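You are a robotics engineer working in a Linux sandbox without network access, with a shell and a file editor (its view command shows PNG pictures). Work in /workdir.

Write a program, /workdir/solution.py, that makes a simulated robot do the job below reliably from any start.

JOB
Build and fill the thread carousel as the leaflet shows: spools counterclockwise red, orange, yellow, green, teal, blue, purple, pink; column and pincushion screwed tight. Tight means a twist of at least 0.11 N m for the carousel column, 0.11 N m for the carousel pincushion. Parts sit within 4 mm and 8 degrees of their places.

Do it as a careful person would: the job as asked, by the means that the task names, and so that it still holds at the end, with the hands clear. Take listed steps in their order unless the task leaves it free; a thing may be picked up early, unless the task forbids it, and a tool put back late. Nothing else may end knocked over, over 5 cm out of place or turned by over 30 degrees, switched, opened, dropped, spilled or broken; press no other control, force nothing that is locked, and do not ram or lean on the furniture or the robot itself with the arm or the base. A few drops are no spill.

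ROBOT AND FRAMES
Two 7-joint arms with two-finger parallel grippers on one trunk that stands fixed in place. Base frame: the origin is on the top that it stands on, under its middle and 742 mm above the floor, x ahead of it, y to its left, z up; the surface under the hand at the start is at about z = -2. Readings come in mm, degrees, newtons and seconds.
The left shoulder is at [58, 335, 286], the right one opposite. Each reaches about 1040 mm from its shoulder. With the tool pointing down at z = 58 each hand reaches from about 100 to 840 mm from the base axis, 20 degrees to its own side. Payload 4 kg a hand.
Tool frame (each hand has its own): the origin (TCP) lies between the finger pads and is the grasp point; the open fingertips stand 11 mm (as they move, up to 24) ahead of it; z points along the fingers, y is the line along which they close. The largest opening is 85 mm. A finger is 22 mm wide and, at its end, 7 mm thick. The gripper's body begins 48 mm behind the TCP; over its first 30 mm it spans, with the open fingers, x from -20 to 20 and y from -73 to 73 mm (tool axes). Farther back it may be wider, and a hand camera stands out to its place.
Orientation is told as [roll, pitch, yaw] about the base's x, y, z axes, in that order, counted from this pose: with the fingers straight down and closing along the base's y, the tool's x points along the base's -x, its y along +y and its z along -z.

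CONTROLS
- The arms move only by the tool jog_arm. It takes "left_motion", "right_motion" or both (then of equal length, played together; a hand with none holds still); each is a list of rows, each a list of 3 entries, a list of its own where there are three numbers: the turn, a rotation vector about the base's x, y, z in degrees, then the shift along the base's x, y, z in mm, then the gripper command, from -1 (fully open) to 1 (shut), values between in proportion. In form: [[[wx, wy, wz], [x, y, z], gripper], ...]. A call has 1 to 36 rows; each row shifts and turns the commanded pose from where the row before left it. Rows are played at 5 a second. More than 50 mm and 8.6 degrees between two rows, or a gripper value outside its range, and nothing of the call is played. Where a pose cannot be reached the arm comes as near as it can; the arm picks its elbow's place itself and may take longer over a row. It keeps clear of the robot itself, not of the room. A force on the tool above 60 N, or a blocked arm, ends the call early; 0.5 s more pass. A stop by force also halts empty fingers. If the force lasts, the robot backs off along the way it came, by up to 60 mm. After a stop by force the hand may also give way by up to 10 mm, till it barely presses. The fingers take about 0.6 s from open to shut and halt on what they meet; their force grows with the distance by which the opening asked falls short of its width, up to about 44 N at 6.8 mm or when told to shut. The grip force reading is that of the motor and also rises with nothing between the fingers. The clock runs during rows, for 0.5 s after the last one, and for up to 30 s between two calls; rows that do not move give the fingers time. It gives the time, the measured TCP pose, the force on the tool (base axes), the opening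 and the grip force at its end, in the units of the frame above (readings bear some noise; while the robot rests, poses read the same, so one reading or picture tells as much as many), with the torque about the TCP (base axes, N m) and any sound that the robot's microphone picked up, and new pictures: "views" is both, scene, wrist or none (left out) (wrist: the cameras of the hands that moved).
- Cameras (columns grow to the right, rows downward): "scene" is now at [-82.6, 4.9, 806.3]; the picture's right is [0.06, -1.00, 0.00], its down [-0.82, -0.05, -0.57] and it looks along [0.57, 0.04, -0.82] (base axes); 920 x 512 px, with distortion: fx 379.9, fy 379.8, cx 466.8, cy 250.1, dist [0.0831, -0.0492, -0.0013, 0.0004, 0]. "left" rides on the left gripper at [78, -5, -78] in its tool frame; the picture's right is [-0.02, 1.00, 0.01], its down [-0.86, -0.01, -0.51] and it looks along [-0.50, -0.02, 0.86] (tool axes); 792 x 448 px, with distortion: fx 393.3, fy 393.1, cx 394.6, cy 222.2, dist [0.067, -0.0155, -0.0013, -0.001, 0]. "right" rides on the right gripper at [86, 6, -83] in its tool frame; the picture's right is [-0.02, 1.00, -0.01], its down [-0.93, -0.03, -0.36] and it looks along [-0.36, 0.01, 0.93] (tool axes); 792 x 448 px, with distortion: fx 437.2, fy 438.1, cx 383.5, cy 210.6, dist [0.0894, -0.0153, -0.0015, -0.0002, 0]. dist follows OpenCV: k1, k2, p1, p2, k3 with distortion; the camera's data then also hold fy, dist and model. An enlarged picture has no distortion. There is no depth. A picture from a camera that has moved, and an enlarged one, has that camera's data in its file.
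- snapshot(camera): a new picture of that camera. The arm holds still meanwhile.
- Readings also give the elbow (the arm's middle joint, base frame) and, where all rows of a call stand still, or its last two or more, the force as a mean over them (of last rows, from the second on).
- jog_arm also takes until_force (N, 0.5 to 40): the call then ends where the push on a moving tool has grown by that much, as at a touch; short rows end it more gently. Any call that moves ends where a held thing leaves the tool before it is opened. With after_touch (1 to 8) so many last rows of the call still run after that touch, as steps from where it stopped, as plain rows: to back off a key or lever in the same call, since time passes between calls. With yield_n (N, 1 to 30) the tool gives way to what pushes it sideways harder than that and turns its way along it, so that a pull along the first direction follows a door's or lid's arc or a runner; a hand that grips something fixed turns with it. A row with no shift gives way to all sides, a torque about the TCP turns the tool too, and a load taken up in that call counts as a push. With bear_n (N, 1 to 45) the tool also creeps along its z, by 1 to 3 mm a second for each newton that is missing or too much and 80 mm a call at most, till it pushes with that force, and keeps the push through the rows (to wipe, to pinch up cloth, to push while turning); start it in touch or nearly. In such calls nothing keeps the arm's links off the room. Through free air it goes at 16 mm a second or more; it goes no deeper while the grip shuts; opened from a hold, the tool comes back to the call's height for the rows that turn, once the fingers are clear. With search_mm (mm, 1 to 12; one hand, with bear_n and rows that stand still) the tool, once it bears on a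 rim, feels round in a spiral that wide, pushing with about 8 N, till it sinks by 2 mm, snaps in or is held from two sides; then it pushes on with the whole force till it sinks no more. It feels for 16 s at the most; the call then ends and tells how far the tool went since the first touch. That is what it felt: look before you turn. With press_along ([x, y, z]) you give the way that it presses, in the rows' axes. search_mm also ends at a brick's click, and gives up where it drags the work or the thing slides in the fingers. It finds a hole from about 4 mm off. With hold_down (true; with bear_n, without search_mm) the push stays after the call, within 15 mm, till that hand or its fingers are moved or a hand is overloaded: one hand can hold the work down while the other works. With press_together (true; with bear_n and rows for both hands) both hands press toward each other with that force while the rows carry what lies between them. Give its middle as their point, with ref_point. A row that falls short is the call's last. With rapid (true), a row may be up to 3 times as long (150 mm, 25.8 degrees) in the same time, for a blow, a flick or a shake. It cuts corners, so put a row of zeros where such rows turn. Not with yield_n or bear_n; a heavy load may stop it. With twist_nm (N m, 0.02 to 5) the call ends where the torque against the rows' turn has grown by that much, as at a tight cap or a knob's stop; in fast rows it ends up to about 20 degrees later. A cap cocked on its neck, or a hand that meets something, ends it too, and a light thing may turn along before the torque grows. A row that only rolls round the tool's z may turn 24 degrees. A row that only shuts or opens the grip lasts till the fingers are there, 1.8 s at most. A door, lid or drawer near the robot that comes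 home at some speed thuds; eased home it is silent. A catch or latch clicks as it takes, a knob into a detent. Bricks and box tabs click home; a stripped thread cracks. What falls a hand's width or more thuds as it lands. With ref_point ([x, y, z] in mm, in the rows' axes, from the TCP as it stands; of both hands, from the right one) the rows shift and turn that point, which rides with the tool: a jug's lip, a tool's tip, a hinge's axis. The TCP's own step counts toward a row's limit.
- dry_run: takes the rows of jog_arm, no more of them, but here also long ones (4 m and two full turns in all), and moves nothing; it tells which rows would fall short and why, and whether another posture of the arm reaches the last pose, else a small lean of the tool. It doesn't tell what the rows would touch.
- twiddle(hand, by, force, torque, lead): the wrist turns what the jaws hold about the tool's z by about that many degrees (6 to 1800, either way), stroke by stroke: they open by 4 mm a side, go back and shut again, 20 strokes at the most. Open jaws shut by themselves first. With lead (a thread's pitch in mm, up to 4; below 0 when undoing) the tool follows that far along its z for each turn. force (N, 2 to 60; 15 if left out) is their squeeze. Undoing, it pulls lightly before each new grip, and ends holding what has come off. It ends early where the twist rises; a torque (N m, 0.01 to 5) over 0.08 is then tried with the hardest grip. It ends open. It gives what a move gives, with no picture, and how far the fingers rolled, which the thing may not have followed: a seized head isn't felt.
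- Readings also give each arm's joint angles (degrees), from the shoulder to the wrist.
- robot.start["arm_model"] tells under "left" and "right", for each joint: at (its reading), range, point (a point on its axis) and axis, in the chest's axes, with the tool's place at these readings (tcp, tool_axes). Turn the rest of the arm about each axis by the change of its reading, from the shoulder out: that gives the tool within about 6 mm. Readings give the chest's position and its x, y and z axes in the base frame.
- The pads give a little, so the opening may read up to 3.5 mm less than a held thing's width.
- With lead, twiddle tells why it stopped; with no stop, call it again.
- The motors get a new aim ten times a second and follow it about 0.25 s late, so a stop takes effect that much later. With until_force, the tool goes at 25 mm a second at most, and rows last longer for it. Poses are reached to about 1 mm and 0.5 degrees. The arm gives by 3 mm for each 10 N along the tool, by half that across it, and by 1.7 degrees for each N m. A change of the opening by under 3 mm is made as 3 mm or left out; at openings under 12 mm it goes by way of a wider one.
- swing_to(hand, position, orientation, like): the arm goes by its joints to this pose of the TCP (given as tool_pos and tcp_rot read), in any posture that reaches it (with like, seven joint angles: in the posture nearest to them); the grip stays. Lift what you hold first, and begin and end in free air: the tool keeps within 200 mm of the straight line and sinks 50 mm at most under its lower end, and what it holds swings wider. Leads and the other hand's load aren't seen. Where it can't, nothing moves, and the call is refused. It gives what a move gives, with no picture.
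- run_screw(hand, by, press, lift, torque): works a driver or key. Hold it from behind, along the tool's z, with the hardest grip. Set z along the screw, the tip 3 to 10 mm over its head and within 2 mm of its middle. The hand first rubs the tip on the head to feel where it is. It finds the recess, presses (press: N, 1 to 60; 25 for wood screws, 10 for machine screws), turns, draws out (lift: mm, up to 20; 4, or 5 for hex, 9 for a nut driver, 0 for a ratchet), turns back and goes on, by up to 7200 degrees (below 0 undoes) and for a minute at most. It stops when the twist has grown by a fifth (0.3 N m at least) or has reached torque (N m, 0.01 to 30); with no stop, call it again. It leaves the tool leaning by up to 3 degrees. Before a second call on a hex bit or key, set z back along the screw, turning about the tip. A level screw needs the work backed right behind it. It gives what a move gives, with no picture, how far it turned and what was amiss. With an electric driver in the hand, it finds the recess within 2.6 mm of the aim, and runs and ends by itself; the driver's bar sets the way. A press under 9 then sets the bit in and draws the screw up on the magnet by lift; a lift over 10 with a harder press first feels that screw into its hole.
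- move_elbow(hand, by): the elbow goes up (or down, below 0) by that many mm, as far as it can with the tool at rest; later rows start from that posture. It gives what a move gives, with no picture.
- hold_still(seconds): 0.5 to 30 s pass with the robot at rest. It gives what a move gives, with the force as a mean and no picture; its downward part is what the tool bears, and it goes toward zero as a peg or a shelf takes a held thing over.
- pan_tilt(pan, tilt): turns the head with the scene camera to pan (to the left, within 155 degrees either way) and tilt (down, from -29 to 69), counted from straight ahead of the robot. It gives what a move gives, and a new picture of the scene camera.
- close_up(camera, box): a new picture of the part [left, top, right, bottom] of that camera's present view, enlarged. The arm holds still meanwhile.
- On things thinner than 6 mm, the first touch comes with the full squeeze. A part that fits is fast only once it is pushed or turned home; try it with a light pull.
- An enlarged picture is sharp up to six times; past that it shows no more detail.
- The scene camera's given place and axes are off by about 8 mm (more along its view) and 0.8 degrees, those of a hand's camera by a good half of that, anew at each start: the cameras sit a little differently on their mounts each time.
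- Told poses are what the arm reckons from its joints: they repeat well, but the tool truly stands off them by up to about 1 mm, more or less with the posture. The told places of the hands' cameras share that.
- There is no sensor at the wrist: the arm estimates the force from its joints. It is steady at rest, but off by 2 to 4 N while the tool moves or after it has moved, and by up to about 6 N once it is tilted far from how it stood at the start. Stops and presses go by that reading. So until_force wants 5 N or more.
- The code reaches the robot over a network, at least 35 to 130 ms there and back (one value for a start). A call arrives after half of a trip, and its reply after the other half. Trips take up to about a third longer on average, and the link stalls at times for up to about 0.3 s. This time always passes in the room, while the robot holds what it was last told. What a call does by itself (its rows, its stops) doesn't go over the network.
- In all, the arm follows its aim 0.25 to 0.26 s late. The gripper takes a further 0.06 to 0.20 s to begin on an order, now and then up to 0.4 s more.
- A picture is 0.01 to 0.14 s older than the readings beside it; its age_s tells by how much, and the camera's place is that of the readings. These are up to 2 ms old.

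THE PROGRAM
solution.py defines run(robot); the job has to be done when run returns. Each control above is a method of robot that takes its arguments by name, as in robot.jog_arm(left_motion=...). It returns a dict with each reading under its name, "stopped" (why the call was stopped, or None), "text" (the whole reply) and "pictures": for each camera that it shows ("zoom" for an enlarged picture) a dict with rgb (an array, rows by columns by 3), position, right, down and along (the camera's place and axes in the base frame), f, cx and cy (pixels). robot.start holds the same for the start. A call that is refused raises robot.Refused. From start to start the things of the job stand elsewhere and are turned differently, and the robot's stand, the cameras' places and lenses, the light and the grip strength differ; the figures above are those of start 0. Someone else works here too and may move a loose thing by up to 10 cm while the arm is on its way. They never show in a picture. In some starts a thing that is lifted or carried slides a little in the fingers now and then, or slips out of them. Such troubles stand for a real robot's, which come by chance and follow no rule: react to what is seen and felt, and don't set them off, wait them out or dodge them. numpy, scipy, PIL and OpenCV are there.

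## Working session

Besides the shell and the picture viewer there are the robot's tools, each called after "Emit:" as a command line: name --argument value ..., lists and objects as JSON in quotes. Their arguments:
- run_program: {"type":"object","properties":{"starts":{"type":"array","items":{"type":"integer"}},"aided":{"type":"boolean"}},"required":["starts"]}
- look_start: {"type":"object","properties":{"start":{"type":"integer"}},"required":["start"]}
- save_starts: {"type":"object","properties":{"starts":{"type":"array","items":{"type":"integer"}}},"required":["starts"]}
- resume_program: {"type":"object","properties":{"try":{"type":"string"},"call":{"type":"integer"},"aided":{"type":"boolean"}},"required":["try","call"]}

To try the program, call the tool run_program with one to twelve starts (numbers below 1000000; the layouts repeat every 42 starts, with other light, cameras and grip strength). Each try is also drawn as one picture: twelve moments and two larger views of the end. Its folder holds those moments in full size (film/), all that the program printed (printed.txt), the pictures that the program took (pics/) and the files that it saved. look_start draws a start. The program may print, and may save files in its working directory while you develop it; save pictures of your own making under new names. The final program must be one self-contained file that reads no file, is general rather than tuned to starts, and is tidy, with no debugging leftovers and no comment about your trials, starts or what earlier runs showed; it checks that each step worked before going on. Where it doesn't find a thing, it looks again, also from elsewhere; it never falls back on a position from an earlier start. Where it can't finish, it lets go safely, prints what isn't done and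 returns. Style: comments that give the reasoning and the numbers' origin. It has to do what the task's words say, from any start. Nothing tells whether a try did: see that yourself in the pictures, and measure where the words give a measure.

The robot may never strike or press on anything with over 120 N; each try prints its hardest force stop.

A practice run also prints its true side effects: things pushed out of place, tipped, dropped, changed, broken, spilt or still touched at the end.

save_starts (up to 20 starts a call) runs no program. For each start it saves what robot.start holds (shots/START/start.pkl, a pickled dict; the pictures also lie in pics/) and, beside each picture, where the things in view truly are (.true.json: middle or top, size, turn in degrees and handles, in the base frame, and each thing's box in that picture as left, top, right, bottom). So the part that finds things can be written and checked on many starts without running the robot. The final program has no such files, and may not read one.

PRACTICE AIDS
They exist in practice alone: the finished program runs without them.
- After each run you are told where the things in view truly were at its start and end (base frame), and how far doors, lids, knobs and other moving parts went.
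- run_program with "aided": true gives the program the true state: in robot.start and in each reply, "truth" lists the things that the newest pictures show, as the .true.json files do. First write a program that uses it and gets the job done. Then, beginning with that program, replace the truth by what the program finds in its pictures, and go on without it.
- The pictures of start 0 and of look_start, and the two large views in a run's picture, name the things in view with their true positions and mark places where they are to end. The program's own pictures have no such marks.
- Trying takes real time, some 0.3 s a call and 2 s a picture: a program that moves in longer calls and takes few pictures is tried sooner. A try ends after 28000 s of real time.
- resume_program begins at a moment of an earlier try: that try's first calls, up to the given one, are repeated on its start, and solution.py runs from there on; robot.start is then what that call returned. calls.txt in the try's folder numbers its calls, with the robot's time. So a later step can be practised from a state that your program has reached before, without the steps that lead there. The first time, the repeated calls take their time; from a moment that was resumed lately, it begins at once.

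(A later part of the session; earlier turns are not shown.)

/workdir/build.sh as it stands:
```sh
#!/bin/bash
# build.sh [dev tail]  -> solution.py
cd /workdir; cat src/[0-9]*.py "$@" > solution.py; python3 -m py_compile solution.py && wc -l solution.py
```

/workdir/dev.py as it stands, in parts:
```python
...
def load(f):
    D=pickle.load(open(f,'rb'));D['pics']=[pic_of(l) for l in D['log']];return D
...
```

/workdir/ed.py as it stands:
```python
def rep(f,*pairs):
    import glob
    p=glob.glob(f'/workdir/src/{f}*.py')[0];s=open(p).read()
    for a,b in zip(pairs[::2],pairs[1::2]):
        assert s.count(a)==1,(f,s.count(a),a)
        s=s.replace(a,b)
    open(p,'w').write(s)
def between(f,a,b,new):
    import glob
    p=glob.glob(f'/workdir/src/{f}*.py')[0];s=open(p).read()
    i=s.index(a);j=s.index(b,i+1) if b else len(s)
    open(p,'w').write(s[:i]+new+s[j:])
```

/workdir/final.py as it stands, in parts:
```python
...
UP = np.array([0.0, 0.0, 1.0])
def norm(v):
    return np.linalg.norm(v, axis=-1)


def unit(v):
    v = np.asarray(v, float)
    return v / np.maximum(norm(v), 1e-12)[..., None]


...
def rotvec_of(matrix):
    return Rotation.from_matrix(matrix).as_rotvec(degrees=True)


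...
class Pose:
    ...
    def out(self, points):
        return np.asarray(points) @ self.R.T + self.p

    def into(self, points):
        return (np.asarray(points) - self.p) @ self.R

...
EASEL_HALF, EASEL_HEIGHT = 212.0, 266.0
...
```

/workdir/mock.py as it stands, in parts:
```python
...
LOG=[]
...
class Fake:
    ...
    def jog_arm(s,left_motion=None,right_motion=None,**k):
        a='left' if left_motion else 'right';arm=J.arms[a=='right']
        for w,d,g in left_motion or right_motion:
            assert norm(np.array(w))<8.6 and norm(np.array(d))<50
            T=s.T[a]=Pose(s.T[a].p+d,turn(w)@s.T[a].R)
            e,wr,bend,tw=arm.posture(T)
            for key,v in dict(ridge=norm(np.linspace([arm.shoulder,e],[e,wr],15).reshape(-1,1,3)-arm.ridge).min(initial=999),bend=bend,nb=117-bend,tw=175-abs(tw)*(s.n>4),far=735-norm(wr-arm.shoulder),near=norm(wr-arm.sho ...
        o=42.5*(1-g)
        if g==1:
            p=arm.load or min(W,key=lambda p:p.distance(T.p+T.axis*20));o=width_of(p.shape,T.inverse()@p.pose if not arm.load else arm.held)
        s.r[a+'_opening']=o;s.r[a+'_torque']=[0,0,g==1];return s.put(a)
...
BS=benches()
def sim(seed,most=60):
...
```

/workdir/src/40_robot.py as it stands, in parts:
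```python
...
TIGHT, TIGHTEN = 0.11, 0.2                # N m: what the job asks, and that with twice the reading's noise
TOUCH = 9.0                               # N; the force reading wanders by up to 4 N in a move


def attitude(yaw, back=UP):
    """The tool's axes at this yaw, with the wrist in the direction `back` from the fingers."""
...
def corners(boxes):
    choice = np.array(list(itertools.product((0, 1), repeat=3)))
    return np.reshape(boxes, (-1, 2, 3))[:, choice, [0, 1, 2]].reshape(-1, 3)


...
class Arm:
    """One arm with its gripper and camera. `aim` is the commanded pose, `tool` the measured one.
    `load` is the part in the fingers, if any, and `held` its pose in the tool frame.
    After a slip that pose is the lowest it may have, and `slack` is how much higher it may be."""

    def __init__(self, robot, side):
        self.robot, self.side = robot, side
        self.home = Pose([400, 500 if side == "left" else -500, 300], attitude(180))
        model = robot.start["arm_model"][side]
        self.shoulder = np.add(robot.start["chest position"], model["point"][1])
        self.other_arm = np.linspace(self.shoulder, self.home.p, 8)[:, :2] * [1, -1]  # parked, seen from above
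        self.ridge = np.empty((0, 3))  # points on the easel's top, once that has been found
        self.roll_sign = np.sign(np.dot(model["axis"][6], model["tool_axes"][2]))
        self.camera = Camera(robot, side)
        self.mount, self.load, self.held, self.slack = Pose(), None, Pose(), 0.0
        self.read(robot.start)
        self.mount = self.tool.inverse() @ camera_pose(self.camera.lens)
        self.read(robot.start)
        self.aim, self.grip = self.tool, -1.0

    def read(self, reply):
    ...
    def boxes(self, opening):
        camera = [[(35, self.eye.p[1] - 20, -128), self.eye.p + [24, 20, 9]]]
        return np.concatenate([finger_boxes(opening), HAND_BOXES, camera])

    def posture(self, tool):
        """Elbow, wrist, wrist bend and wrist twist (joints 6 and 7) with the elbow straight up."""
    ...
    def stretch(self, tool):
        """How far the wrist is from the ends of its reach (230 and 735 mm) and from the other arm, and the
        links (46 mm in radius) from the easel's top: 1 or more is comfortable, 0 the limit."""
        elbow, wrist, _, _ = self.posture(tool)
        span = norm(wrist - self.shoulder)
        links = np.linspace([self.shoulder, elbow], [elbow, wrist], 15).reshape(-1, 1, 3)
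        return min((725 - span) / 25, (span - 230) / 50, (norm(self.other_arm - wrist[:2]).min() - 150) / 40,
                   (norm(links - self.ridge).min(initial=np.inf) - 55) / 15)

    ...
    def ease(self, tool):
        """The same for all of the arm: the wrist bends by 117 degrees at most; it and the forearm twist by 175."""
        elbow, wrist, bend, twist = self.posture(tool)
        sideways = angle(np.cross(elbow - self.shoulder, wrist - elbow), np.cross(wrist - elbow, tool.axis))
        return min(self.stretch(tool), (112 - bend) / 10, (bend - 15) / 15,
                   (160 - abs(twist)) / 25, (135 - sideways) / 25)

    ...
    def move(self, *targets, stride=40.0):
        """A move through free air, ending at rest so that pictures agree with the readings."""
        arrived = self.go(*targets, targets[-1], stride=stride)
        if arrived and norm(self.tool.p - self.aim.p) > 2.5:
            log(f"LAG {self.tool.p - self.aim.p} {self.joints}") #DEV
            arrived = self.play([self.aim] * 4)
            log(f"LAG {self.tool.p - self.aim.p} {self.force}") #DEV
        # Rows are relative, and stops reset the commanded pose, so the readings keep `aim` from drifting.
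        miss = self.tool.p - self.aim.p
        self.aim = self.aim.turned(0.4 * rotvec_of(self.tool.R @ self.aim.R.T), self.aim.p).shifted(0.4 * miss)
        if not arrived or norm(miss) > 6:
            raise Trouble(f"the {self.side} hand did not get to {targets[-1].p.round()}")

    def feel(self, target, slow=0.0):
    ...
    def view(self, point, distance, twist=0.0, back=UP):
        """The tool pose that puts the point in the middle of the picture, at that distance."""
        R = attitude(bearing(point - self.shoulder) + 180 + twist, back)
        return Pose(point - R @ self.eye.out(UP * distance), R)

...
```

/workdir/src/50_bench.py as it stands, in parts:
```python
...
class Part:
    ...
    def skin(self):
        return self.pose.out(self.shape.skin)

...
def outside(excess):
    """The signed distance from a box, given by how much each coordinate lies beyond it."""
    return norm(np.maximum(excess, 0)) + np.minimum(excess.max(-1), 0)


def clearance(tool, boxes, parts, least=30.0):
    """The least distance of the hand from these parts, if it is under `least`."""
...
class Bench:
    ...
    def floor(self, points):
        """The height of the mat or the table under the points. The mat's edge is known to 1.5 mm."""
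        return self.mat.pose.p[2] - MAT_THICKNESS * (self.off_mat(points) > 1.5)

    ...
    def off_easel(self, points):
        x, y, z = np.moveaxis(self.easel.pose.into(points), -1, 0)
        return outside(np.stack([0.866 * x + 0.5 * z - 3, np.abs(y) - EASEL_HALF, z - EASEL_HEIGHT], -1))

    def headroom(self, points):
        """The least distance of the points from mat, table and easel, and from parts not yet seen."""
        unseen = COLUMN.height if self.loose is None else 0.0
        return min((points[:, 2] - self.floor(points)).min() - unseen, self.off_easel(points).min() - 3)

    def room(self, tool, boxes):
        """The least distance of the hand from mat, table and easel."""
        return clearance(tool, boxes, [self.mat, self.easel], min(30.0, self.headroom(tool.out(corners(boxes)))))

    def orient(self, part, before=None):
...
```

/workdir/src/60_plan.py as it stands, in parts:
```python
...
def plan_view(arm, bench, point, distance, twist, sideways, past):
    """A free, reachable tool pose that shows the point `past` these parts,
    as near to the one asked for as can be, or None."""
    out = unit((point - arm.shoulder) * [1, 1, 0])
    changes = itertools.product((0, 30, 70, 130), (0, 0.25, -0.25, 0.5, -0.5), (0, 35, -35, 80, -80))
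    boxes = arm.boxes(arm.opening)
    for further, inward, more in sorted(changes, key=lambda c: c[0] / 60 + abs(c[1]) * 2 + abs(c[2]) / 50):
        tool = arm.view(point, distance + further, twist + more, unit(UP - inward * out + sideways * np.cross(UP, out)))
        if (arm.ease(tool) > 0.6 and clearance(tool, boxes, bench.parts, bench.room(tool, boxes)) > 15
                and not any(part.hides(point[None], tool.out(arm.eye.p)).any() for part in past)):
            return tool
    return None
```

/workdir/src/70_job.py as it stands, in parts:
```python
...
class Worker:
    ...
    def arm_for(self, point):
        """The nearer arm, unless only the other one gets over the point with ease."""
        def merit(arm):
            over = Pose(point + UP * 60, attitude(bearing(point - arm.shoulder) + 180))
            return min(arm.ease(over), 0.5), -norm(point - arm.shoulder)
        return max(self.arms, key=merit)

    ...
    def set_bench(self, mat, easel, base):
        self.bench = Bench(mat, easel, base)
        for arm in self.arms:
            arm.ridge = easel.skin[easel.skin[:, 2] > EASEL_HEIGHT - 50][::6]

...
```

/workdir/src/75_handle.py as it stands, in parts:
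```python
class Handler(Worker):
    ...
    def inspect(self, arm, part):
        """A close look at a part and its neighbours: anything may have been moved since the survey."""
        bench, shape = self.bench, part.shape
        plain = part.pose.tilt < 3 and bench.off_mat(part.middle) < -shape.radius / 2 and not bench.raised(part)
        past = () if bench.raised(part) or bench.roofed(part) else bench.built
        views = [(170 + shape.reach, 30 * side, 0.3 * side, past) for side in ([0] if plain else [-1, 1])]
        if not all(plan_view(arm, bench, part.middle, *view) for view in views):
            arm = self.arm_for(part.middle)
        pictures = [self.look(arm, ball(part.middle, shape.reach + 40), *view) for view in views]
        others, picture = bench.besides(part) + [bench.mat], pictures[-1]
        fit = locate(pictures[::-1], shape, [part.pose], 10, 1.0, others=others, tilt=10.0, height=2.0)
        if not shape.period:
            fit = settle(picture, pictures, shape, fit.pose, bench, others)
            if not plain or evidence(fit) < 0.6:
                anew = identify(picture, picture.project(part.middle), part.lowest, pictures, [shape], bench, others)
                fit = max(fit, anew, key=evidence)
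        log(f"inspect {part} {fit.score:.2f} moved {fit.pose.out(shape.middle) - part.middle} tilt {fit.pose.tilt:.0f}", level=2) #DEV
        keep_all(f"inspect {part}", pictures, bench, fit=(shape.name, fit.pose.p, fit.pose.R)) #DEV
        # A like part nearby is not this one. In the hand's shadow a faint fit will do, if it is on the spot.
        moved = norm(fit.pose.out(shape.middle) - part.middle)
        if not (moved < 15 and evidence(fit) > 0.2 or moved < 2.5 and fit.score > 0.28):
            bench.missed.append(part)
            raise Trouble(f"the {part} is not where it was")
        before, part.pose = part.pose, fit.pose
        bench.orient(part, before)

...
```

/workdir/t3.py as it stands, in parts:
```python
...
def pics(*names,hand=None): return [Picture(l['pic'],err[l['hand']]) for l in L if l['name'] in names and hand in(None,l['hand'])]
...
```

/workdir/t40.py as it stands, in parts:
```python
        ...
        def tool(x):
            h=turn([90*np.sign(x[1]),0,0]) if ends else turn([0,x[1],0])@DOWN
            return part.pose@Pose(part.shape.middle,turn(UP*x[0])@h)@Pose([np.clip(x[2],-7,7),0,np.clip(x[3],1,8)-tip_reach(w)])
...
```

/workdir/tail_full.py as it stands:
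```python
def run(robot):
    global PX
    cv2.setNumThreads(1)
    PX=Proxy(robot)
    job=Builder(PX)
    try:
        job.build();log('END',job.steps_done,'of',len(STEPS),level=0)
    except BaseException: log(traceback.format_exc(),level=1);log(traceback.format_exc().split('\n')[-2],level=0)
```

```bash
cd /workdir && cp -r src src_032 && python3 - <<'E'
from ed import *
rep('40',
'''TOUCH = 9.0                               # N; the force reading wanders by up to 4 N in a move
''','''TOUCH = 9.0                               # N; the force reading wanders by up to 4 N in a move
# Points on the axes of the head's post and the arms' feet. The robot lets no hand come within 60 mm of them.
POSTS, POST_RADIUS = np.array([[(x, y, z) for z in range(0, 700, 35)] for x, y in ((-20, 0), (60, 330), (60, -330))]), 62
''',
'''    After a slip that pose is the lowest it may have, and `slack` is how much higher it may be."""
''','''    After a slip that pose is the lowest it may have, and `slack` is how much higher it may be.
    `barred` lists the poses that the arm did not get to."""
''',
'''        self.ridge = np.empty((0, 3))  # points on the easel's top, once that has been found
''','''        self.hurdles = POSTS[0]  # points on the head's post and, once that has been found, on the easel's top
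        self.barred = []
''',
'''        links (46 mm in radius) from the easel's top: 1 or more''','''        links (46 mm in radius) from the hurdles: 1 or more''',
'''(norm(links - self.ridge).min(initial=np.inf) - 55) / 15)''','''(norm(links - self.hurdles).min() - 55) / 15)''',
'''        elbow, wrist, bend, twist = self.posture(tool)
        sideways''','''        if any(norm(tool.p - old.p) < 30 and norm(rotvec_of(tool.R @ old.R.T)) < 20 for old in self.barred):
            return 0.0
        elbow, wrist, bend, twist = self.posture(tool)
        sideways''',
'''        if not arrived or norm(miss) > 6:
''','''        if not arrived or norm(miss) > 6:
            self.barred.append(targets[-1])
''')
rep('70','''            arm.ridge = easel.skin[easel.skin[:, 2] > EASEL_HEIGHT - 50][::6]''',
'''            arm.hurdles = np.vstack([POSTS[0], easel.skin[easel.skin[:, 2] > EASEL_HEIGHT - 50][::6]])''')
rep('50',
'''        """The least distance of the points from mat, table and easel, and from parts not yet seen."""''',
'''        """The least distance of the points from mat, table, easel and posts, and from parts not yet seen."""''',
'''        return min((points[:, 2] - self.floor(points)).min() - unseen, self.off_easel(points).min() - 3)
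''','''        return min((points[:, 2] - self.floor(points)).min() - unseen, self.off_easel(points).min() - 3,
                   norm(points[:, None, :2] - POSTS[:, 0, :2]).min() - POST_RADIUS)
''',
'''        """The least distance of the hand from mat, table and easel."""
        return clearance(tool, boxes, [self.mat, self.easel], min(30.0, self.headroom(tool.out(corners(boxes)))))
''','''        """The least distance of the hand from mat, table, easel and posts."""
        posts = outside(np.abs(tool.into(np.vstack(POSTS))[:, None] - boxes.mean(1)) - np.ptp(boxes, axis=1) / 2)
        least = min(30.0, posts.min() - POST_RADIUS, self.headroom(tool.out(corners(boxes))))
        return clearance(tool, boxes, [self.mat, self.easel], least)
''')
E
sed -i 's/arm\.ridge/arm.hurdles/' mock.py; cat t34.py | head -30; cat devlib.py; cat mkfinal.sh; ls src; cat src/9*
```

```text
exec(open('dev.py').read())
import io
class Proxy: pass
PX=None
class _U(pickle.Unpickler):
    def persistent_load(s,k): return PX if k=='robot' else globals()[k[1:]] if k[0]=='#' else SHAPES[k]
def st(p): return _U(open(p,'rb')).load()
if __name__=='__main__':
  for f in sorted(glob.glob('runs/025_start47/state_*.pkl'),key=lambda f:int(f.split('_')[-1][:-4]))[-6:]:
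    j=st(f);a=j.arms[1];print(f,a.joints,a.tool.p,a.tool.axis,a.elbow,a.posture(a.tool))

import pickle,time,traceback,os
np.set_printoptions(precision=1,suppress=True,linewidth=170)
_LOGF=open('log.txt','w');_PICF=open('pics.pkl','wb')
class Proxy:
    def __init__(s,r): s.r=r;s.truth=None;s.n=0;s.t=0;s.start=r.start;s.Refused=r.Refused
    def __getattr__(s,k):
        f=getattr(s.r,k)
        def g(**a):
            s.n+=1;out=f(**a);s.t=out.get('time',s.t)
            odd=[l[:150] for l in out['text'].split('\n') if not l.startswith(('left_','right_','chest','head','time','left joints','right joints','fingers r','strokes'))]
            if odd and k not in('close_up','pan_tilt'): log('   !',k,*odd,level=2)
            if 'truth' in out:
                s.truth=out['truth']
            return out
        return g
PX=None
def log(*a,level=1):
    print(f'[{PX.n} {PX.t:.0f}s]',*a,file=_LOGF,flush=True)
    if level<=SHOW: print(f'[{PX.n}]',*a)
SHOW=0
def keep_all(tag,pics,bench,**k):
    st=[(p.shape.name,p.pose.p,p.pose.R,p.colour) for p in [bench.mat,bench.easel]+bench.parts]
    pickle.dump(dict(tag=tag,n=PX.n,truth=PX.truth,nbuilt=len(bench.built),state=st,pics=[dict(tag=tag,png=cv2.imencode('.png',p.rgb)[1],cov=cv2.imencode('.png',p.covered)[1],f=p.f,centre=p.centre,told=(p.told.p,p.told.R),eye=(p.eye.p,p.eye.R)) for p in pics],**k),_PICF);_PICF.flush()
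SHAPES={s.name:s for s in(BASE,RING,LARGE,SPOOL,COLUMN,SMALL,BOBBIN,THIMBLE,COLLAR,CUSHION,MAT,EASEL)}
class _P(pickle.Pickler):
    def persistent_id(s,o):
        if isinstance(o,Proxy): return 'robot'
        if isinstance(o,(Shape,Wire)): return o.name
        if isinstance(o,type) and globals().get(o.__name__) is o and o.__name__!='Rotation': return '#'+o.__name__
class _U(pickle.Unpickler):
    def persistent_load(s,k): return PX if k=='robot' else globals()[k[1:]] if k[0]=='#' else SHAPES[k]
def checkpoint(job,name):
    log('checkpoint',name,level=2)
    with open(f'state_{PX.n}.pkl','wb') as f:_P(f).dump(job)
def restore(path):
    PX.n=int(path.split('_')[-1][:-4]);return _U(open(path,'rb')).load()
#!/bin/bash
# the source without its #DEV lines -> $1 (final.py)
cd /workdir; out=${1:-final.py}
cat src/[0-9]*.py tail_final.py | grep -v '#DEV$' > $out
python3 -m py_compile $out && wc -l $out && awk 'length>120{print FILENAME":"NR": "length}' $out
python3 lint.py $out
00_head.py
10_geometry.py
20_shapes.py
22_dims.py
30_vision.py
40_robot.py
50_bench.py
55_find.py
60_plan.py
70_job.py
75_handle.py
80_build.pycat: 'src/9*': No such file or directory
```

```bash
cd /workdir && diff -r src_032 src; cat tail_final.py; ./mkfinal.sh
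```

```text
diff -r src_032/40_robot.py src/40_robot.py
15a16,17
> # Points on the axes of the head's post and the arms' feet. The robot lets no hand come within 60 mm of them.
> POSTS, POST_RADIUS = np.array([[(x, y, z) for z in range(0, 700, 35)] for x, y in ((-20, 0), (60, 330), (60, -330))]), 62
86c88,89
<     After a slip that pose is the lowest it may have, and `slack` is how much higher it may be."""
---
>     After a slip that pose is the lowest it may have, and `slack` is how much higher it may be.
>     `barred` lists the poses that the arm did not get to."""
94c97,98
<         self.ridge = np.empty((0, 3))  # points on the easel's top, once that has been found
---
>         self.hurdles = POSTS[0]  # points on the head's post and, once that has been found, on the easel's top
>         self.barred = []
136c140
<         links (46 mm in radius) from the easel's top: 1 or more is comfortable, 0 the limit."""
---
>         links (46 mm in radius) from the hurdles: 1 or more is comfortable, 0 the limit."""
141c145
<                    (norm(links - self.ridge).min(initial=np.inf) - 55) / 15)
---
>                    (norm(links - self.hurdles).min() - 55) / 15)
150a155,156
>         if any(norm(tool.p - old.p) < 30 and norm(rotvec_of(tool.R @ old.R.T)) < 20 for old in self.barred):
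>             return 0.0
216a223
>             self.barred.append(targets[-1])
diff -r src_032/50_bench.py src/50_bench.py
105c105
<         """The least distance of the points from mat, table and easel, and from parts not yet seen."""
---
>         """The least distance of the points from mat, table, easel and posts, and from parts not yet seen."""
107c107,108
<         return min((points[:, 2] - self.floor(points)).min() - unseen, self.off_easel(points).min() - 3)
---
>         return min((points[:, 2] - self.floor(points)).min() - unseen, self.off_easel(points).min() - 3,
>                    norm(points[:, None, :2] - POSTS[:, 0, :2]).min() - POST_RADIUS)
110,111c111,114
<         """The least distance of the hand from mat, table and easel."""
<         return clearance(tool, boxes, [self.mat, self.easel], min(30.0, self.headroom(tool.out(corners(boxes)))))
---
>         """The least distance of the hand from mat, table, easel and posts."""
>         posts = outside(np.abs(tool.into(np.vstack(POSTS))[:, None] - boxes.mean(1)) - np.ptp(boxes, axis=1) / 2)
>         least = min(30.0, posts.min() - POST_RADIUS, self.headroom(tool.out(corners(boxes))))
>         return clearance(tool, boxes, [self.mat, self.easel], least)
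diff -r src_032/70_job.py src/70_job.py
70c70
<             arm.ridge = easel.skin[easel.skin[:, 2] > EASEL_HEIGHT - 50][::6]
---
>             arm.hurdles = np.vstack([POSTS[0], easel.skin[easel.skin[:, 2] > EASEL_HEIGHT - 50][::6]])


def run(robot):
    Builder(robot).build()
2025 final.py
final.py:557: 121
unused globals ['run']
unused attrs set()
name_colours unused {'row'}
outline unused {'eye'}
```

```bash
cd /workdir && python3 - <<'E'
from ed import *
rep('40','''# Points on the axes of the head's post and the arms' feet. The robot lets no hand come within 60 mm of them.
POSTS, POST_RADIUS = np.array([[(x, y, z) for z in range(0, 700, 35)] for x, y in ((-20, 0), (60, 330), (60, -330))]), 62
''','''# Points on the axes of the head's post and the arms' feet, and how far the robot keeps its hands from them.
POSTS = np.array([[(x, y, z) for z in range(0, 700, 35)] for x, y in ((-20, 0), (60, 330), (60, -330))])
POST_RADIUS = 62.0
''')
E
cat > t61.py <<'E'
exec(open('mock.py').read().split("if __name__")[0])
for i,n in enumerate((28,70,112)):
    f=open(f'runs/032_start{n}/pics.pkl','rb');r=pickle.load(f)
    while r['tag']!='survey': r=pickle.load(f)
    print(len(r['state']))
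    globals()[f'R{i}']=dict(state=r['state'],nbuilt=1)
def go(a):
    if a<3: BS[a]=globals()[f'R{a}']
    s=sim(a)
    return s+'\n'+'\n'.join(l[:150] for l in LOG if l.startswith(('put down','SPIN','TROUBLE')) or a>100 and l.startswith('pick'))
import multiprocessing as mp
with mp.Pool(2) as pool:
    for l in pool.imap(go,eval(sys.argv[1])): print(l,flush=True)
E
OMP_NUM_THREADS=1 OPENBLAS_NUM_THREADS=1 timeout 570 python3 t61.py '[0,1,2,108,151]'
```

```text
23
23
23
0 L0 mat[471. -10.] 38 base[397. -55.] done 11 calls 255 puts 3 spins 0 ridge=77 bend=25 nb=25 tw=60 far=17 near=333 56s TROUBLE the right hand cannot look at [159. 205.  20.]
put down bearing ring at [ 750.91 -230.76    5.84] tilt 0 tool [ 0.32  0.52 -0.79]
put down red spool at [ 574.99 -142.63    5.94] tilt 0 tool [ 0.15  0.07 -0.99]
put down purple spool at [ 574.99 -142.63    5.94] tilt 0 tool [-0.19 -0.68 -0.71]
TROUBLE the right hand cannot look at [159. 205.  20.]
TROUBLE the right hand cannot look at [159. 205.  20.]
1 L1 mat[470. -10.] 38 base[398. -55.] done 11 calls 255 puts 3 spins 0 ridge=74 bend=25 nb=25 tw=60 far=17 near=334 56s TROUBLE the right hand cannot look at [159. 204.  20.]
put down bearing ring at [ 750.21 -231.21    6.4 ] tilt 0 tool [ 0.1   0.61 -0.79]
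put down red spool at [ 574.29 -143.05    6.5 ] tilt 0 tool [ 0.16  0.07 -0.98]
put down purple spool at [ 574.29 -143.05    6.5 ] tilt 0 tool [-0.19 -0.68 -0.71]
TROUBLE the right hand cannot look at [159. 204.  20.]
TROUBLE the right hand cannot look at [159. 204.  20.]
2 L2 mat[470.  -9.] 38 base[397. -56.] done 11 calls 255 puts 3 spins 0 ridge=73 bend=25 nb=25 tw=61 far=17 near=333 54s TROUBLE the right hand cannot look at [159. 205.  20.]
put down bearing ring at [ 750.09 -230.39    6.03] tilt 0 tool [ 0.09  0.61 -0.79]
put down red spool at [ 574.21 -142.15    6.13] tilt 0 tool [ 0.16  0.06 -0.99]
put down purple spool at [ 574.21 -142.15    6.13] tilt 0 tool [ 0.62  0.34 -0.71]
TROUBLE the right hand cannot look at [159. 205.  20.]
TROUBLE the right hand cannot look at [159. 205.  20.]
108 L13 mat[ 460. -141.] -33 base[452. -97.] done 1 calls 55 puts 0 spins 0 ridge=148 bend=24 nb=31 tw=86 far=38 near=298 148s TROUBLE there is no room on the mat for the large turntable
pick bearing ring right cost 1.4 open 48 score 0.60 moved [0. 0. 0.]
pick large turntable right cost 12.3 open 50 score 0.60 moved [0. 0. 0.]
TROUBLE there is no room on the mat for the large turntable
TROUBLE there is no room on the mat for the large turntable
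151 L26 mat[635.  36.] -9 base[682.  67.] done 14 calls 338 puts 5 spins 3 ridge=120 bend=36 nb=19 tw=86 far=12 near=467 98s TROUBLE the small turntable is out of reach
pick bearing ring right cost 0.0 open 48 score 0.60 moved [0. 0. 0.]
put down bearing ring at [561.32 -69.03   8.37] tilt 0 tool [-0.  0. -1.]
pick bearing ring left cost 0.0 open 48 score 0.60 moved [0. 0. 0.]
pick large turntable left cost 11.1 open 50 score 0.60 moved [0. 0. 0.]
put down large turntable at [ 508.79 -213.55    8.37] tilt 0 tool [ 0.12 -0.13 -0.98]
pick large turntable left cost 1.9 open 50 score 0.60 moved [0. 0. 0.]
pick red spool left cost 0.0 open 45 score 0.60 moved [0. 0. 0.]
pick orange spool left cost 0.2 open 45 score 0.60 moved [0. 0. 0.]
pick yellow spool left cost 0.0 open 45 score 0.60 moved [0. 0. 0.]
pick green spool left cost 1.7 open 45 score 0.60 moved [0. 0. 0.]
pick teal spool left cost 0.1 open 45 score 0.60 moved [0. 0. 0.]
SPIN 36.0 F [ 0.  -0.1  0. ]
SPIN 36.0 F [ 0.  -0.1  0. ]
SPIN 36.0 F [ 0.  -0.1  0. ]
pick blue spool left cost 11.5 open 45 score 0.60 moved [0. 0. 0.]
put down blue spool at [695.97 254.77   8.47] tilt 0 tool [ 0.15  0.07 -0.99]
pick blue spool left cost 0.0 open 45 score 0.60 moved [0. 0. 0.]
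pick purple spool left cost 11.1 open 45 score 0.60 moved [0. 0. 0.]
put down purple spool at [746.84 246.62   8.47] tilt 0 tool [ 0.14 -0.11 -0.98]
pick purple spool left cost 1.1 open 45 score 0.60 moved [0. 0. 0.]
pick pink spool left cost 0.0 open 45 score 0.60 moved [0. 0. 0.]
pick column right cost 0.0 open 40 score 0.60 moved [0. 0. 0.]
put down column at [ 588.61 -118.31    8.37] tilt 0 tool [-0.  0. -1.]
pick column left cost 1.5 open 40 score 0.60 moved [0. 0. 0.]
pick small turntable left cost 0.1 open 50 score 0.60 moved [0. 0. 0.]
pick bobbin left cost 0.2 open 35 score 0.60 moved [0. 0. 0.]
pick bobbin left cost 0.0 open 35 score 0.60 moved [0. 0. 0.]
TROUBLE the small turntable is out of reach
TROUBLE the small turntable is out of reach
```

```bash
cd /workdir && grep -h "TROUBLE" runs/0[23]*/log.txt | sed 's/.*TROUBLE //; s/\(red\|orange\|yellow\|green\|teal\|blue\|purple\|pink\) //; s/\[.*//' | sort | uniq -c | sort -rn | head -40; ls runs | wc -l; grep -h "sight base" runs/0[23]*/log.txt | sed 's/.*shift \[//; s/\].*//' | awk '{if ($1*$1+$2*$2>25) print}' | head
```

```text
     71 the spool was dropped
     31 the thimble is not where it was
     20 the right hand did not get to 
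     20 the bobbin was dropped
     17 the large turntable was dropped
     12 the column was dropped
     10 the bobbin is hemmed in
     10 the bearing ring was dropped
     10 no column is in view
      9 the thimble was dropped
      9 the thimble is hemmed in
      9 the spool slipped out of the fingers
      9 no bobbin is in view
      8 the mat is not in view
      8 the fingers met something on the way to the thimble
      8 no hand gets the spool to its seat
      7 the spool is not where it was
      7 the spool is hemmed in
      7 no spool is in view
      7 no bearing ring is in view
      6 the left hand has no free way to 
      6 the carousel is not where it was
      5 no spool is in view and in reach
      4 the thimble slipped out of the fingers
      3 the small turntable was dropped
      3 the column slipped
      3 the collar was dropped
      3 the bobbin is not where it was
      3 the bobbin does not go on
      3 no thimble is in view
      3 no hand gets the column to its seat
      3 no hand gets the bobbin to its seat
      2 there is no room on the mat for the pincushion
      2 the right hand has no free way to 
      2 the right hand cannot look at 
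      2 the pincushion was dropped
      2 the large turntable slipped out of the fingers
      2 the large turntable is not where it was
      2 the column slipped out of the fingers
      2 it found no way there; nothing moved
117
-99.1 -21.3  -0. 
-97.7 -20.5   0. 
-97.7 -20.5   0. 
-32.7 -50.6  -0.1
-23.2 -51.3  -0.1
```

```bash
cd /workdir && python3 - <<'E'
from ed import *
rep('60','''    changes = itertools.product((0, 30, 70, 130), (0, 0.25, -0.25, 0.5, -0.5), (0, 35, -35, 80, -80))
    boxes = arm.boxes(arm.opening)
    for further, inward, more in sorted(changes, key=lambda c: c[0] / 60 + abs(c[1]) * 2 + abs(c[2]) / 50):
        tool = arm.view(point, distance + further, twist + more, unit(UP - inward * out + sideways * np.cross(UP, out)))
''','''    changes = itertools.product((0, 30, 70, 130), (0, 0.25, -0.25, 0.5, -0.5), (0, 35, -35, 80, -80), {0, sideways})
    boxes = arm.boxes(arm.opening)
    for further, inward, more, less in sorted(changes, key=lambda change: np.abs(change) @ [1 / 60, 2, 1 / 50, 12]):
        back = unit(UP - inward * out + (sideways - less) * np.cross(UP, out))
        tool = arm.view(point, distance + further, twist + more, back)
''')
rep('75','''        if not all(plan_view(arm, bench, part.middle, *view) for view in views):
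            arm = self.arm_for(part.middle)
''','''        arm = next((hand for hand in (arm, *self.arms)
                    if all(plan_view(hand, bench, part.middle, *view) for view in views)), arm)
''')
E
OMP_NUM_THREADS=1 OPENBLAS_NUM_THREADS=1 timeout 570 python3 t61.py '[0,1,2,116]' | grep -v '^pick'
```

```text
23
23
23
0 L0 mat[471. -10.] 38 base[397. -55.] done 20 calls 392 puts 5 spins 0 ridge=70 bend=25 nb=15 tw=28 far=17 near=333 100s 
put down bearing ring at [ 750.91 -230.76    5.84] tilt 0 tool [ 0.32  0.52 -0.79]
put down red spool at [ 574.99 -142.63    5.94] tilt 0 tool [ 0.15  0.07 -0.99]
put down purple spool at [ 574.99 -142.63    5.94] tilt 0 tool [-0.19 -0.68 -0.71]
put down thimble at [246.72 100.02  16.04] tilt 90 tool [-0.  0. -1.]
put down thimble at [260.42 120.78   7.4 ] tilt 9 tool [-0.78 -0.07 -0.63]
1 L1 mat[470. -10.] 38 base[398. -55.] done 20 calls 392 puts 5 spins 0 ridge=70 bend=25 nb=15 tw=28 far=17 near=334 100s 
put down bearing ring at [ 750.21 -231.21    6.4 ] tilt 0 tool [ 0.1   0.61 -0.79]
put down red spool at [ 574.29 -143.05    6.5 ] tilt 0 tool [ 0.16  0.07 -0.98]
put down purple spool at [ 574.29 -143.05    6.5 ] tilt 0 tool [-0.19 -0.68 -0.71]
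put down thimble at [246.08  99.68  16.6 ] tilt 90 tool [-0. -0. -1.]
put down thimble at [259.77 120.41   7.96] tilt 9 tool [-0.78 -0.07 -0.63]
2 L2 mat[470.  -9.] 38 base[397. -56.] done 20 calls 392 puts 5 spins 0 ridge=70 bend=25 nb=15 tw=28 far=17 near=333 100s 
put down bearing ring at [ 750.09 -230.39    6.03] tilt 0 tool [ 0.09  0.61 -0.79]
put down red spool at [ 574.21 -142.15    6.13] tilt 0 tool [ 0.16  0.06 -0.99]
put down purple spool at [ 574.21 -142.15    6.13] tilt 0 tool [ 0.62  0.34 -0.71]
put down thimble at [246.1  100.72  16.23] tilt 90 tool [ 0. -0. -1.]
put down thimble at [259.8  121.45   7.59] tilt 9 tool [-0.78 -0.07 -0.63]
116 L16 mat[ 575. -192.] -4 base[ 612. -185.] done 20 calls 416 puts 8 spins 0 ridge=84 bend=29 nb=11 tw=45 far=13 near=412 114s 
put down red spool at [ 464.23 -296.53    1.12] tilt 0 tool [-0. -0. -1.]
put down pincushion at [ 515.14 -327.29    1.02] tilt 0 tool [-0.  0. -1.]
put down orange spool at [ 453.82 -437.      1.12] tilt 0 tool [-0.   -0.79 -0.62]
put down blue spool at [566.32  34.88   1.12] tilt 0 tool [ 0.33 -0.08 -0.94]
put down purple spool at [669.08  27.25   1.12] tilt 0 tool [ 0.15  0.09 -0.98]
put down pink spool at [645.47  57.25   1.12] tilt 0 tool [ 0.16  0.31 -0.94]
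put down thimble at [ 675.17 -363.97   11.22] tilt 90 tool [-0.  0. -1.]
put down thimble at [ 676.78 -376.48    2.58] tilt 9 tool [ 0.14  0.77 -0.63]
```

```bash
cd /workdir && ./build.sh devlib.py tail_full.py && df -h . | tail -1
```

```text
2115 solution.py
/dev/vda        252G   12G   70G  15% /
```

Emit:
run_program --starts '[28,70,154,196,59,60]' --aided true

```text
start 28: the program ran to its end; ended at 1433 s after 596 calls; force stops 0; side effects: none; picture: runs/034_start28/film.png
truly, at the start (base frame, mm): carousel base middle [398.0, -55.0, 44.0], turned 40.0 degrees; bearing ring middle [804.0, -187.0, 9.0], turned 13.0 degrees; large turntable middle [588.0, -242.0, 26.0], turned 137.0 degrees; carousel spool middle [336.0, 353.0, 28.0], turned -66.0 degrees; carousel spool middle [391.0, 113.0, 28.0], turned 115.0 degrees; carousel spool middle [307.0, 248.0, 28.0], turned 148.0 degrees; carousel spool middle [274.0, 65.0, 28.0], turned 61.0 degrees; carousel spool middle [388.0, 209.0, 28.0], turned -37.0 degrees; carousel spool middle [414.0, 294.0, 28.0], turned 3.0 degrees; carousel spool middle [460.0, 287.0, 11.0], turned -47.0 degrees; carousel spool middle [280.0, 186.0, 28.0], turned -67.0 degrees; small turntable middle [159.0, 205.0, 20.0], turned 82.0 degrees; carousel bobbin middle [617.0, -59.0, 12.0], turned -174.0 degrees; carousel thimble middle [484.0, 157.0, 17.0], turned -77.0 degrees; carousel bobbin middle [344.0, 82.0, 12.0], turned 162.0 degrees; carousel thimble middle [277.0, 142.0, 17.0], turned 48.0 degrees
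truly, at the end (base frame, mm): carousel base middle [398.0, -55.0, 44.0], turned 33.0 degrees; bearing ring middle [397.0, -55.0, 32.0], turned 81.0 degrees; large turntable middle [398.0, -55.0, 58.0], turned 154.0 degrees; carousel spool middle [427.0, 7.0, 69.0], turned 10.0 degrees; carousel spool middle [375.0, 9.0, 69.0], turned 91.0 degrees; carousel spool middle [337.0, -25.0, 69.0], turned 123.0 degrees; carousel spool middle [334.0, -77.0, 69.0], turned 46.0 degrees; carousel spool middle [368.0, -117.0, 69.0], turned -102.0 degrees; carousel spool middle [420.0, -119.0, 69.0], turned -32.0 degrees; carousel spool middle [459.0, -84.0, 69.0], turned -91.0 degrees; carousel spool middle [462.0, -32.0, 69.0], turned -54.0 degrees; small turntable middle [398.0, -55.0, 133.0], turned 33.0 degrees; carousel bobbin middle [358.0, -35.0, 133.0], turned 172.0 degrees; carousel thimble middle [361.0, -78.0, 138.0], turned -94.0 degrees; carousel bobbin middle [434.0, -31.0, 133.0], turned 145.0 degrees; carousel thimble middle [395.0, -11.0, 138.0], turned 82.0 degrees
[596] END 20 of 20

start 70: the program ran to its end; ended at 1500 s after 618 calls; force stops 0; side effects: none; picture: runs/034_start70/film.png
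truly, at the start (base frame, mm): carousel base middle [398.0, -55.0, 44.0], turned 40.0 degrees; bearing ring middle [804.0, -187.0, 9.0], turned 13.0 degrees; large turntable middle [588.0, -242.0, 26.0], turned 137.0 degrees; carousel spool middle [336.0, 353.0, 28.0], turned -66.0 degrees; carousel spool middle [391.0, 114.0, 28.0], turned 115.0 degrees; carousel spool middle [307.0, 248.0, 28.0], turned 148.0 degrees; carousel spool middle [273.0, 65.0, 28.0], turned 61.0 degrees; carousel spool middle [388.0, 210.0, 28.0], turned -37.0 degrees; carousel spool middle [414.0, 294.0, 28.0], turned 3.0 degrees; carousel spool middle [460.0, 287.0, 11.0], turned -47.0 degrees; carousel spool middle [280.0, 186.0, 28.0], turned -67.0 degrees; small turntable middle [159.0, 205.0, 20.0], turned 82.0 degrees; carousel bobbin middle [617.0, -59.0, 12.0], turned -174.0 degrees; carousel thimble middle [484.0, 157.0, 17.0], turned -77.0 degrees; carousel bobbin middle [344.0, 82.0, 12.0], turned 162.0 degrees; carousel thimble middle [277.0, 142.0, 17.0], turned 48.0 degrees
truly, at the end (base frame, mm): carousel base middle [397.0, -55.0, 44.0], turned 35.0 degrees; bearing ring middle [397.0, -55.0, 32.0], turned 117.0 degrees; large turntable middle [397.0, -55.0, 58.0], turned 168.0 degrees; carousel spool middle [411.0, 11.0, 69.0], turned 138.0 degrees; carousel spool middle [361.0, 2.0, 69.0], turned 104.0 degrees; carousel spool middle [331.0, -41.0, 69.0], turned 124.0 degrees; carousel spool middle [340.0, -92.0, 69.0], turned 62.0 degrees; carousel spool middle [383.0, -122.0, 69.0], turned -80.0 degrees; carousel spool middle [434.0, -113.0, 69.0], turned -20.0 degrees; carousel spool middle [463.0, -70.0, 69.0], turned 128.0 degrees; small turntable middle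 [397.0, -56.0, 133.0], turned 35.0 degrees; carousel bobbin middle [357.0, -37.0, 133.0], turned 171.0 degrees; carousel thimble middle [361.0, -81.0, 138.0], turned -91.0 degrees; carousel bobbin middle [433.0, -31.0, 133.0], turned 148.0 degrees; carousel thimble middle [394.0, -12.0, 138.0], turned 73.0 degrees; carousel bobbin middle [401.0, -100.0, 133.0], turned -70.0 degrees
[618] END 20 of 20

start 154: the program ran to its end; ended at 1481 s after 633 calls; force stops 0; side effects: none; picture: runs/034_start154/film.png
truly, at the start (base frame, mm): carousel base middle [398.0, -55.0, 44.0], turned 40.0 degrees; bearing ring middle [804.0, -187.0, 9.0], turned 13.0 degrees; large turntable middle [588.0, -242.0, 26.0], turned 137.0 degrees; carousel spool middle [336.0, 353.0, 28.0], turned -66.0 degrees; carousel spool middle [391.0, 114.0, 28.0], turned 115.0 degrees; carousel spool middle [307.0, 248.0, 28.0], turned 148.0 degrees; carousel spool middle [273.0, 65.0, 28.0], turned 61.0 degrees; carousel spool middle [388.0, 210.0, 28.0], turned -37.0 degrees; carousel spool middle [414.0, 294.0, 28.0], turned 3.0 degrees; carousel spool middle [460.0, 287.0, 11.0], turned -47.0 degrees; carousel spool middle [280.0, 186.0, 28.0], turned -67.0 degrees; small turntable middle [159.0, 205.0, 20.0], turned 82.0 degrees; carousel bobbin middle [617.0, -59.0, 12.0], turned -174.0 degrees; carousel thimble middle [484.0, 157.0, 17.0], turned -77.0 degrees; carousel bobbin middle [344.0, 82.0, 12.0], turned 162.0 degrees; carousel thimble middle [277.0, 142.0, 17.0], turned 48.0 degrees
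truly, at the end (base frame, mm): carousel base middle [397.0, -55.0, 44.0], turned 37.0 degrees; bearing ring middle [397.0, -55.0, 32.0], turned 8.0 degrees; large turntable middle [397.0, -55.0, 58.0], turned 167.0 degrees; carousel spool middle [413.0, 11.0, 69.0], turned 21.0 degrees; carousel spool middle [361.0, 3.0, 69.0], turned 114.0 degrees; carousel spool middle [331.0, -39.0, 69.0], turned 125.0 degrees; carousel spool middle [340.0, -91.0, 69.0], turned 58.0 degrees; carousel spool middle [382.0, -121.0, 69.0], turned -90.0 degrees; carousel spool middle [433.0, -112.0, 69.0], turned -31.0 degrees; carousel spool middle [464.0, -71.0, 69.0], turned -90.0 degrees; small turntable middle [397.0, -55.0, 133.0], turned 33.0 degrees; carousel bobbin middle [358.0, -36.0, 133.0], turned 160.0 degrees; carousel thimble middle [360.0, -79.0, 138.0], turned -92.0 degrees; carousel bobbin middle [434.0, -32.0, 133.0], turned 135.0 degrees; carousel thimble middle [395.0, -12.0, 138.0], turned 73.0 degrees; carousel bobbin middle [399.0, -99.0, 133.0], turned -70.0 degrees
[633] END 20 of 20

start 196: the program ran to its end; ended at 1826 s after 791 calls; force stops 0; side effects: none; picture: runs/034_start196/film.png
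truly, at the start (base frame, mm): carousel base middle [398.0, -55.0, 44.0], turned 40.0 degrees; bearing ring middle [804.0, -187.0, 9.0], turned 13.0 degrees; large turntable middle [588.0, -242.0, 26.0], turned 137.0 degrees; carousel spool middle [336.0, 353.0, 28.0], turned -66.0 degrees; carousel spool middle [391.0, 114.0, 28.0], turned 115.0 degrees; carousel spool middle [307.0, 248.0, 28.0], turned 148.0 degrees; carousel spool middle [273.0, 65.0, 28.0], turned 61.0 degrees; carousel spool middle [388.0, 210.0, 28.0], turned -37.0 degrees; carousel spool middle [414.0, 294.0, 28.0], turned 3.0 degrees; carousel spool middle [460.0, 287.0, 11.0], turned -47.0 degrees; carousel spool middle [280.0, 186.0, 28.0], turned -67.0 degrees; small turntable middle [159.0, 205.0, 20.0], turned 82.0 degrees; carousel bobbin middle [617.0, -59.0, 12.0], turned -174.0 degrees; carousel thimble middle [484.0, 157.0, 17.0], turned -77.0 degrees; carousel bobbin middle [344.0, 82.0, 12.0], turned 162.0 degrees; carousel thimble middle [277.0, 142.0, 17.0], turned 48.0 degrees
truly, at the end (base frame, mm): carousel base middle [398.0, -55.0, 44.0], turned 40.0 degrees; bearing ring middle [398.0, -55.0, 32.0], turned 65.0 degrees; large turntable middle [398.0, -55.0, 58.0], turned 173.0 degrees; carousel spool middle [407.0, 12.0, 69.0], turned -120.0 degrees; carousel spool middle [357.0, -2.0, 69.0], turned 116.0 degrees; carousel spool middle [331.0, -46.0, 69.0], turned 126.0 degrees; carousel spool middle [344.0, -96.0, 69.0], turned 83.0 degrees; carousel spool middle [389.0, -122.0, 69.0], turned -83.0 degrees; carousel spool middle [439.0, -109.0, 69.0], turned -157.0 degrees; carousel spool middle [465.0, -64.0, 69.0], turned 143.0 degrees; small turntable middle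 [398.0, -55.0, 133.0], turned 42.0 degrees; carousel bobbin middle [357.0, -42.0, 133.0], turned 176.0 degrees; carousel thimble middle [365.0, -85.0, 138.0], turned -77.0 degrees; carousel bobbin middle [430.0, -26.0, 133.0], turned 153.0 degrees; carousel thimble middle [389.0, -13.0, 138.0], turned 79.0 degrees; carousel bobbin middle [407.0, -98.0, 133.0], turned -65.0 degrees
[557] PARK [ 81.1  40.6 -17.2  96.7  44.7  64.2  42.6]
Stopped because the right hand has no free way to [ 48. 158.  98.]. Not yet on the carousel: thimble, collar, pincushion.
[791] END 17 of 20

start 59: the program ran to its end; ended at 1214 s after 515 calls; force stops 0; side effects: none; picture: runs/034_start59/film.png
truly, at the start (base frame, mm): carousel base middle [628.0, 32.0, 47.0], turned -167.0 degrees; bearing ring middle [634.0, -341.0, 15.0], turned -60.0 degrees; large turntable middle [470.0, -218.0, 29.0], turned -83.0 degrees; carousel spool middle [418.0, 190.0, 31.0], turned 4.0 degrees; carousel spool middle [420.0, 257.0, 31.0], turned -133.0 degrees; carousel spool middle [643.0, 216.0, 31.0], turned -12.0 degrees; carousel spool middle [600.0, 398.0, 31.0], turned -32.0 degrees; carousel spool middle [649.0, 399.0, 31.0], turned -122.0 degrees; carousel spool middle [616.0, 321.0, 31.0], turned 113.0 degrees; carousel spool middle [415.0, 125.0, 31.0], turned 53.0 degrees; carousel spool middle [621.0, 157.0, 31.0], turned -48.0 degrees; small turntable middle [429.0, 375.0, 23.0], turned 177.0 degrees; carousel bobbin middle [584.0, -347.0, 15.0], turned -21.0 degrees; carousel thimble middle [481.0, -102.0, 20.0], turned 98.0 degrees; carousel bobbin middle [401.0, -120.0, 15.0], turned 64.0 degrees; carousel thimble middle [644.0, -241.0, 20.0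], turned -62.0 degrees
truly, at the end (base frame, mm): carousel base middle [624.0, 31.0, 47.0], turned 176.0 degrees; large turntable middle [624.0, 31.0, 61.0], turned -59.0 degrees; carousel spool middle [640.0, 97.0, 72.0], turned -10.0 degrees; carousel spool middle [589.0, 89.0, 72.0], turned -157.0 degrees; carousel spool middle [559.0, 47.0, 72.0], turned -17.0 degrees; carousel spool middle [567.0, -5.0, 72.0], turned -84.0 degrees; carousel spool middle [608.0, -36.0, 72.0], turned -176.0 degrees; carousel spool middle [660.0, -27.0, 72.0], turned 49.0 degrees; carousel spool middle [690.0, 15.0, 72.0], turned 98.0 degrees; carousel spool middle [683.0, 67.0, 72.0], turned -62.0 degrees; small turntable middle [624.0, 31.0, 136.0], turned 125.0 degrees; carousel bobbin middle [606.0, -9.0, 136.0], turned 13.0 degrees; carousel thimble middle [643.0, 70.0, 141.0], turned 31.0 degrees; carousel bobbin middle [600.0, 67.0, 136.0], turned 87.0 degrees; carousel thimble middle [649.0, -5.0, 141.0], turned -129.0 degrees; carousel bobbin middle [668.0, 35.0, 136.0], turned 70.0 degrees
[90] PARK [-15.8  12.   14.5  99.9  -3.3  68.3  31. ]
[515] END 20 of 20

start 60: the program ran to its end; ended at 1286 s after 557 calls; force stops 0; side effects: none; picture: runs/034_start60/film.png
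truly, at the start (base frame, mm): carousel base middle [422.0, -104.0, 42.0], turned -32.0 degrees; bearing ring middle [571.0, -425.0, 10.0], turned 105.0 degrees; large turntable middle [404.0, -381.0, 24.0], turned -28.0 degrees; carousel spool middle [361.0, 67.0, 26.0], turned 38.0 degrees; carousel spool middle [584.0, 158.0, 26.0], turned 23.0 degrees; carousel spool middle [493.0, 49.0, 26.0], turned -4.0 degrees; carousel spool middle [653.0, 223.0, 9.0], turned 97.0 degrees; carousel spool middle [530.0, 149.0, 26.0], turned 29.0 degrees; carousel spool middle [662.0, -48.0, 9.0], turned 104.0 degrees; carousel spool middle [546.0, 208.0, 26.0], turned 88.0 degrees; carousel spool middle [449.0, 139.0, 26.0], turned -52.0 degrees; small turntable middle [389.0, 289.0, 18.0], turned 82.0 degrees; carousel bobbin middle [502.0, -256.0, 10.0], turned 143.0 degrees; carousel thimble middle [626.0, 2.0, 15.0], turned -3.0 degrees; carousel bobbin middle [564.0, -245.0, 10.0], turned 7.0 degrees; carousel thimble middle [430.0, 80.0, 15.0], turned -54.0 degrees
truly, at the end (base frame, mm): carousel base middle [421.0, -104.0, 42.0], turned -39.0 degrees; large turntable middle [421.0, -104.0, 56.0], turned 0.0 degrees; carousel spool middle [469.0, -56.0, 67.0], turned 22.0 degrees; carousel spool middle [421.0, -37.0, 67.0], turned -2.0 degrees; carousel spool middle [373.0, -56.0, 67.0], turned 13.0 degrees; carousel spool middle [353.0, -104.0, 67.0], turned -65.0 degrees; carousel spool middle [373.0, -152.0, 67.0], turned -7.0 degrees; carousel spool middle [420.0, -172.0, 67.0], turned 7.0 degrees; carousel spool middle [468.0, -152.0, 67.0], turned -6.0 degrees; carousel spool middle [489.0, -104.0, 67.0], turned -107.0 degrees; small turntable middle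 [420.0, -104.0, 131.0], turned 38.0 degrees; carousel bobbin middle [380.0, -88.0, 131.0], turned 146.0 degrees; carousel thimble middle [461.0, -121.0, 136.0], turned -50.0 degrees; carousel bobbin middle [455.0, -77.0, 131.0], turned 31.0 degrees; carousel thimble middle [386.0, -132.0, 136.0], turned -60.0 degrees; carousel bobbin middle [427.0, -148.0, 131.0], turned 114.0 degrees
[557] END 20 of 20
```

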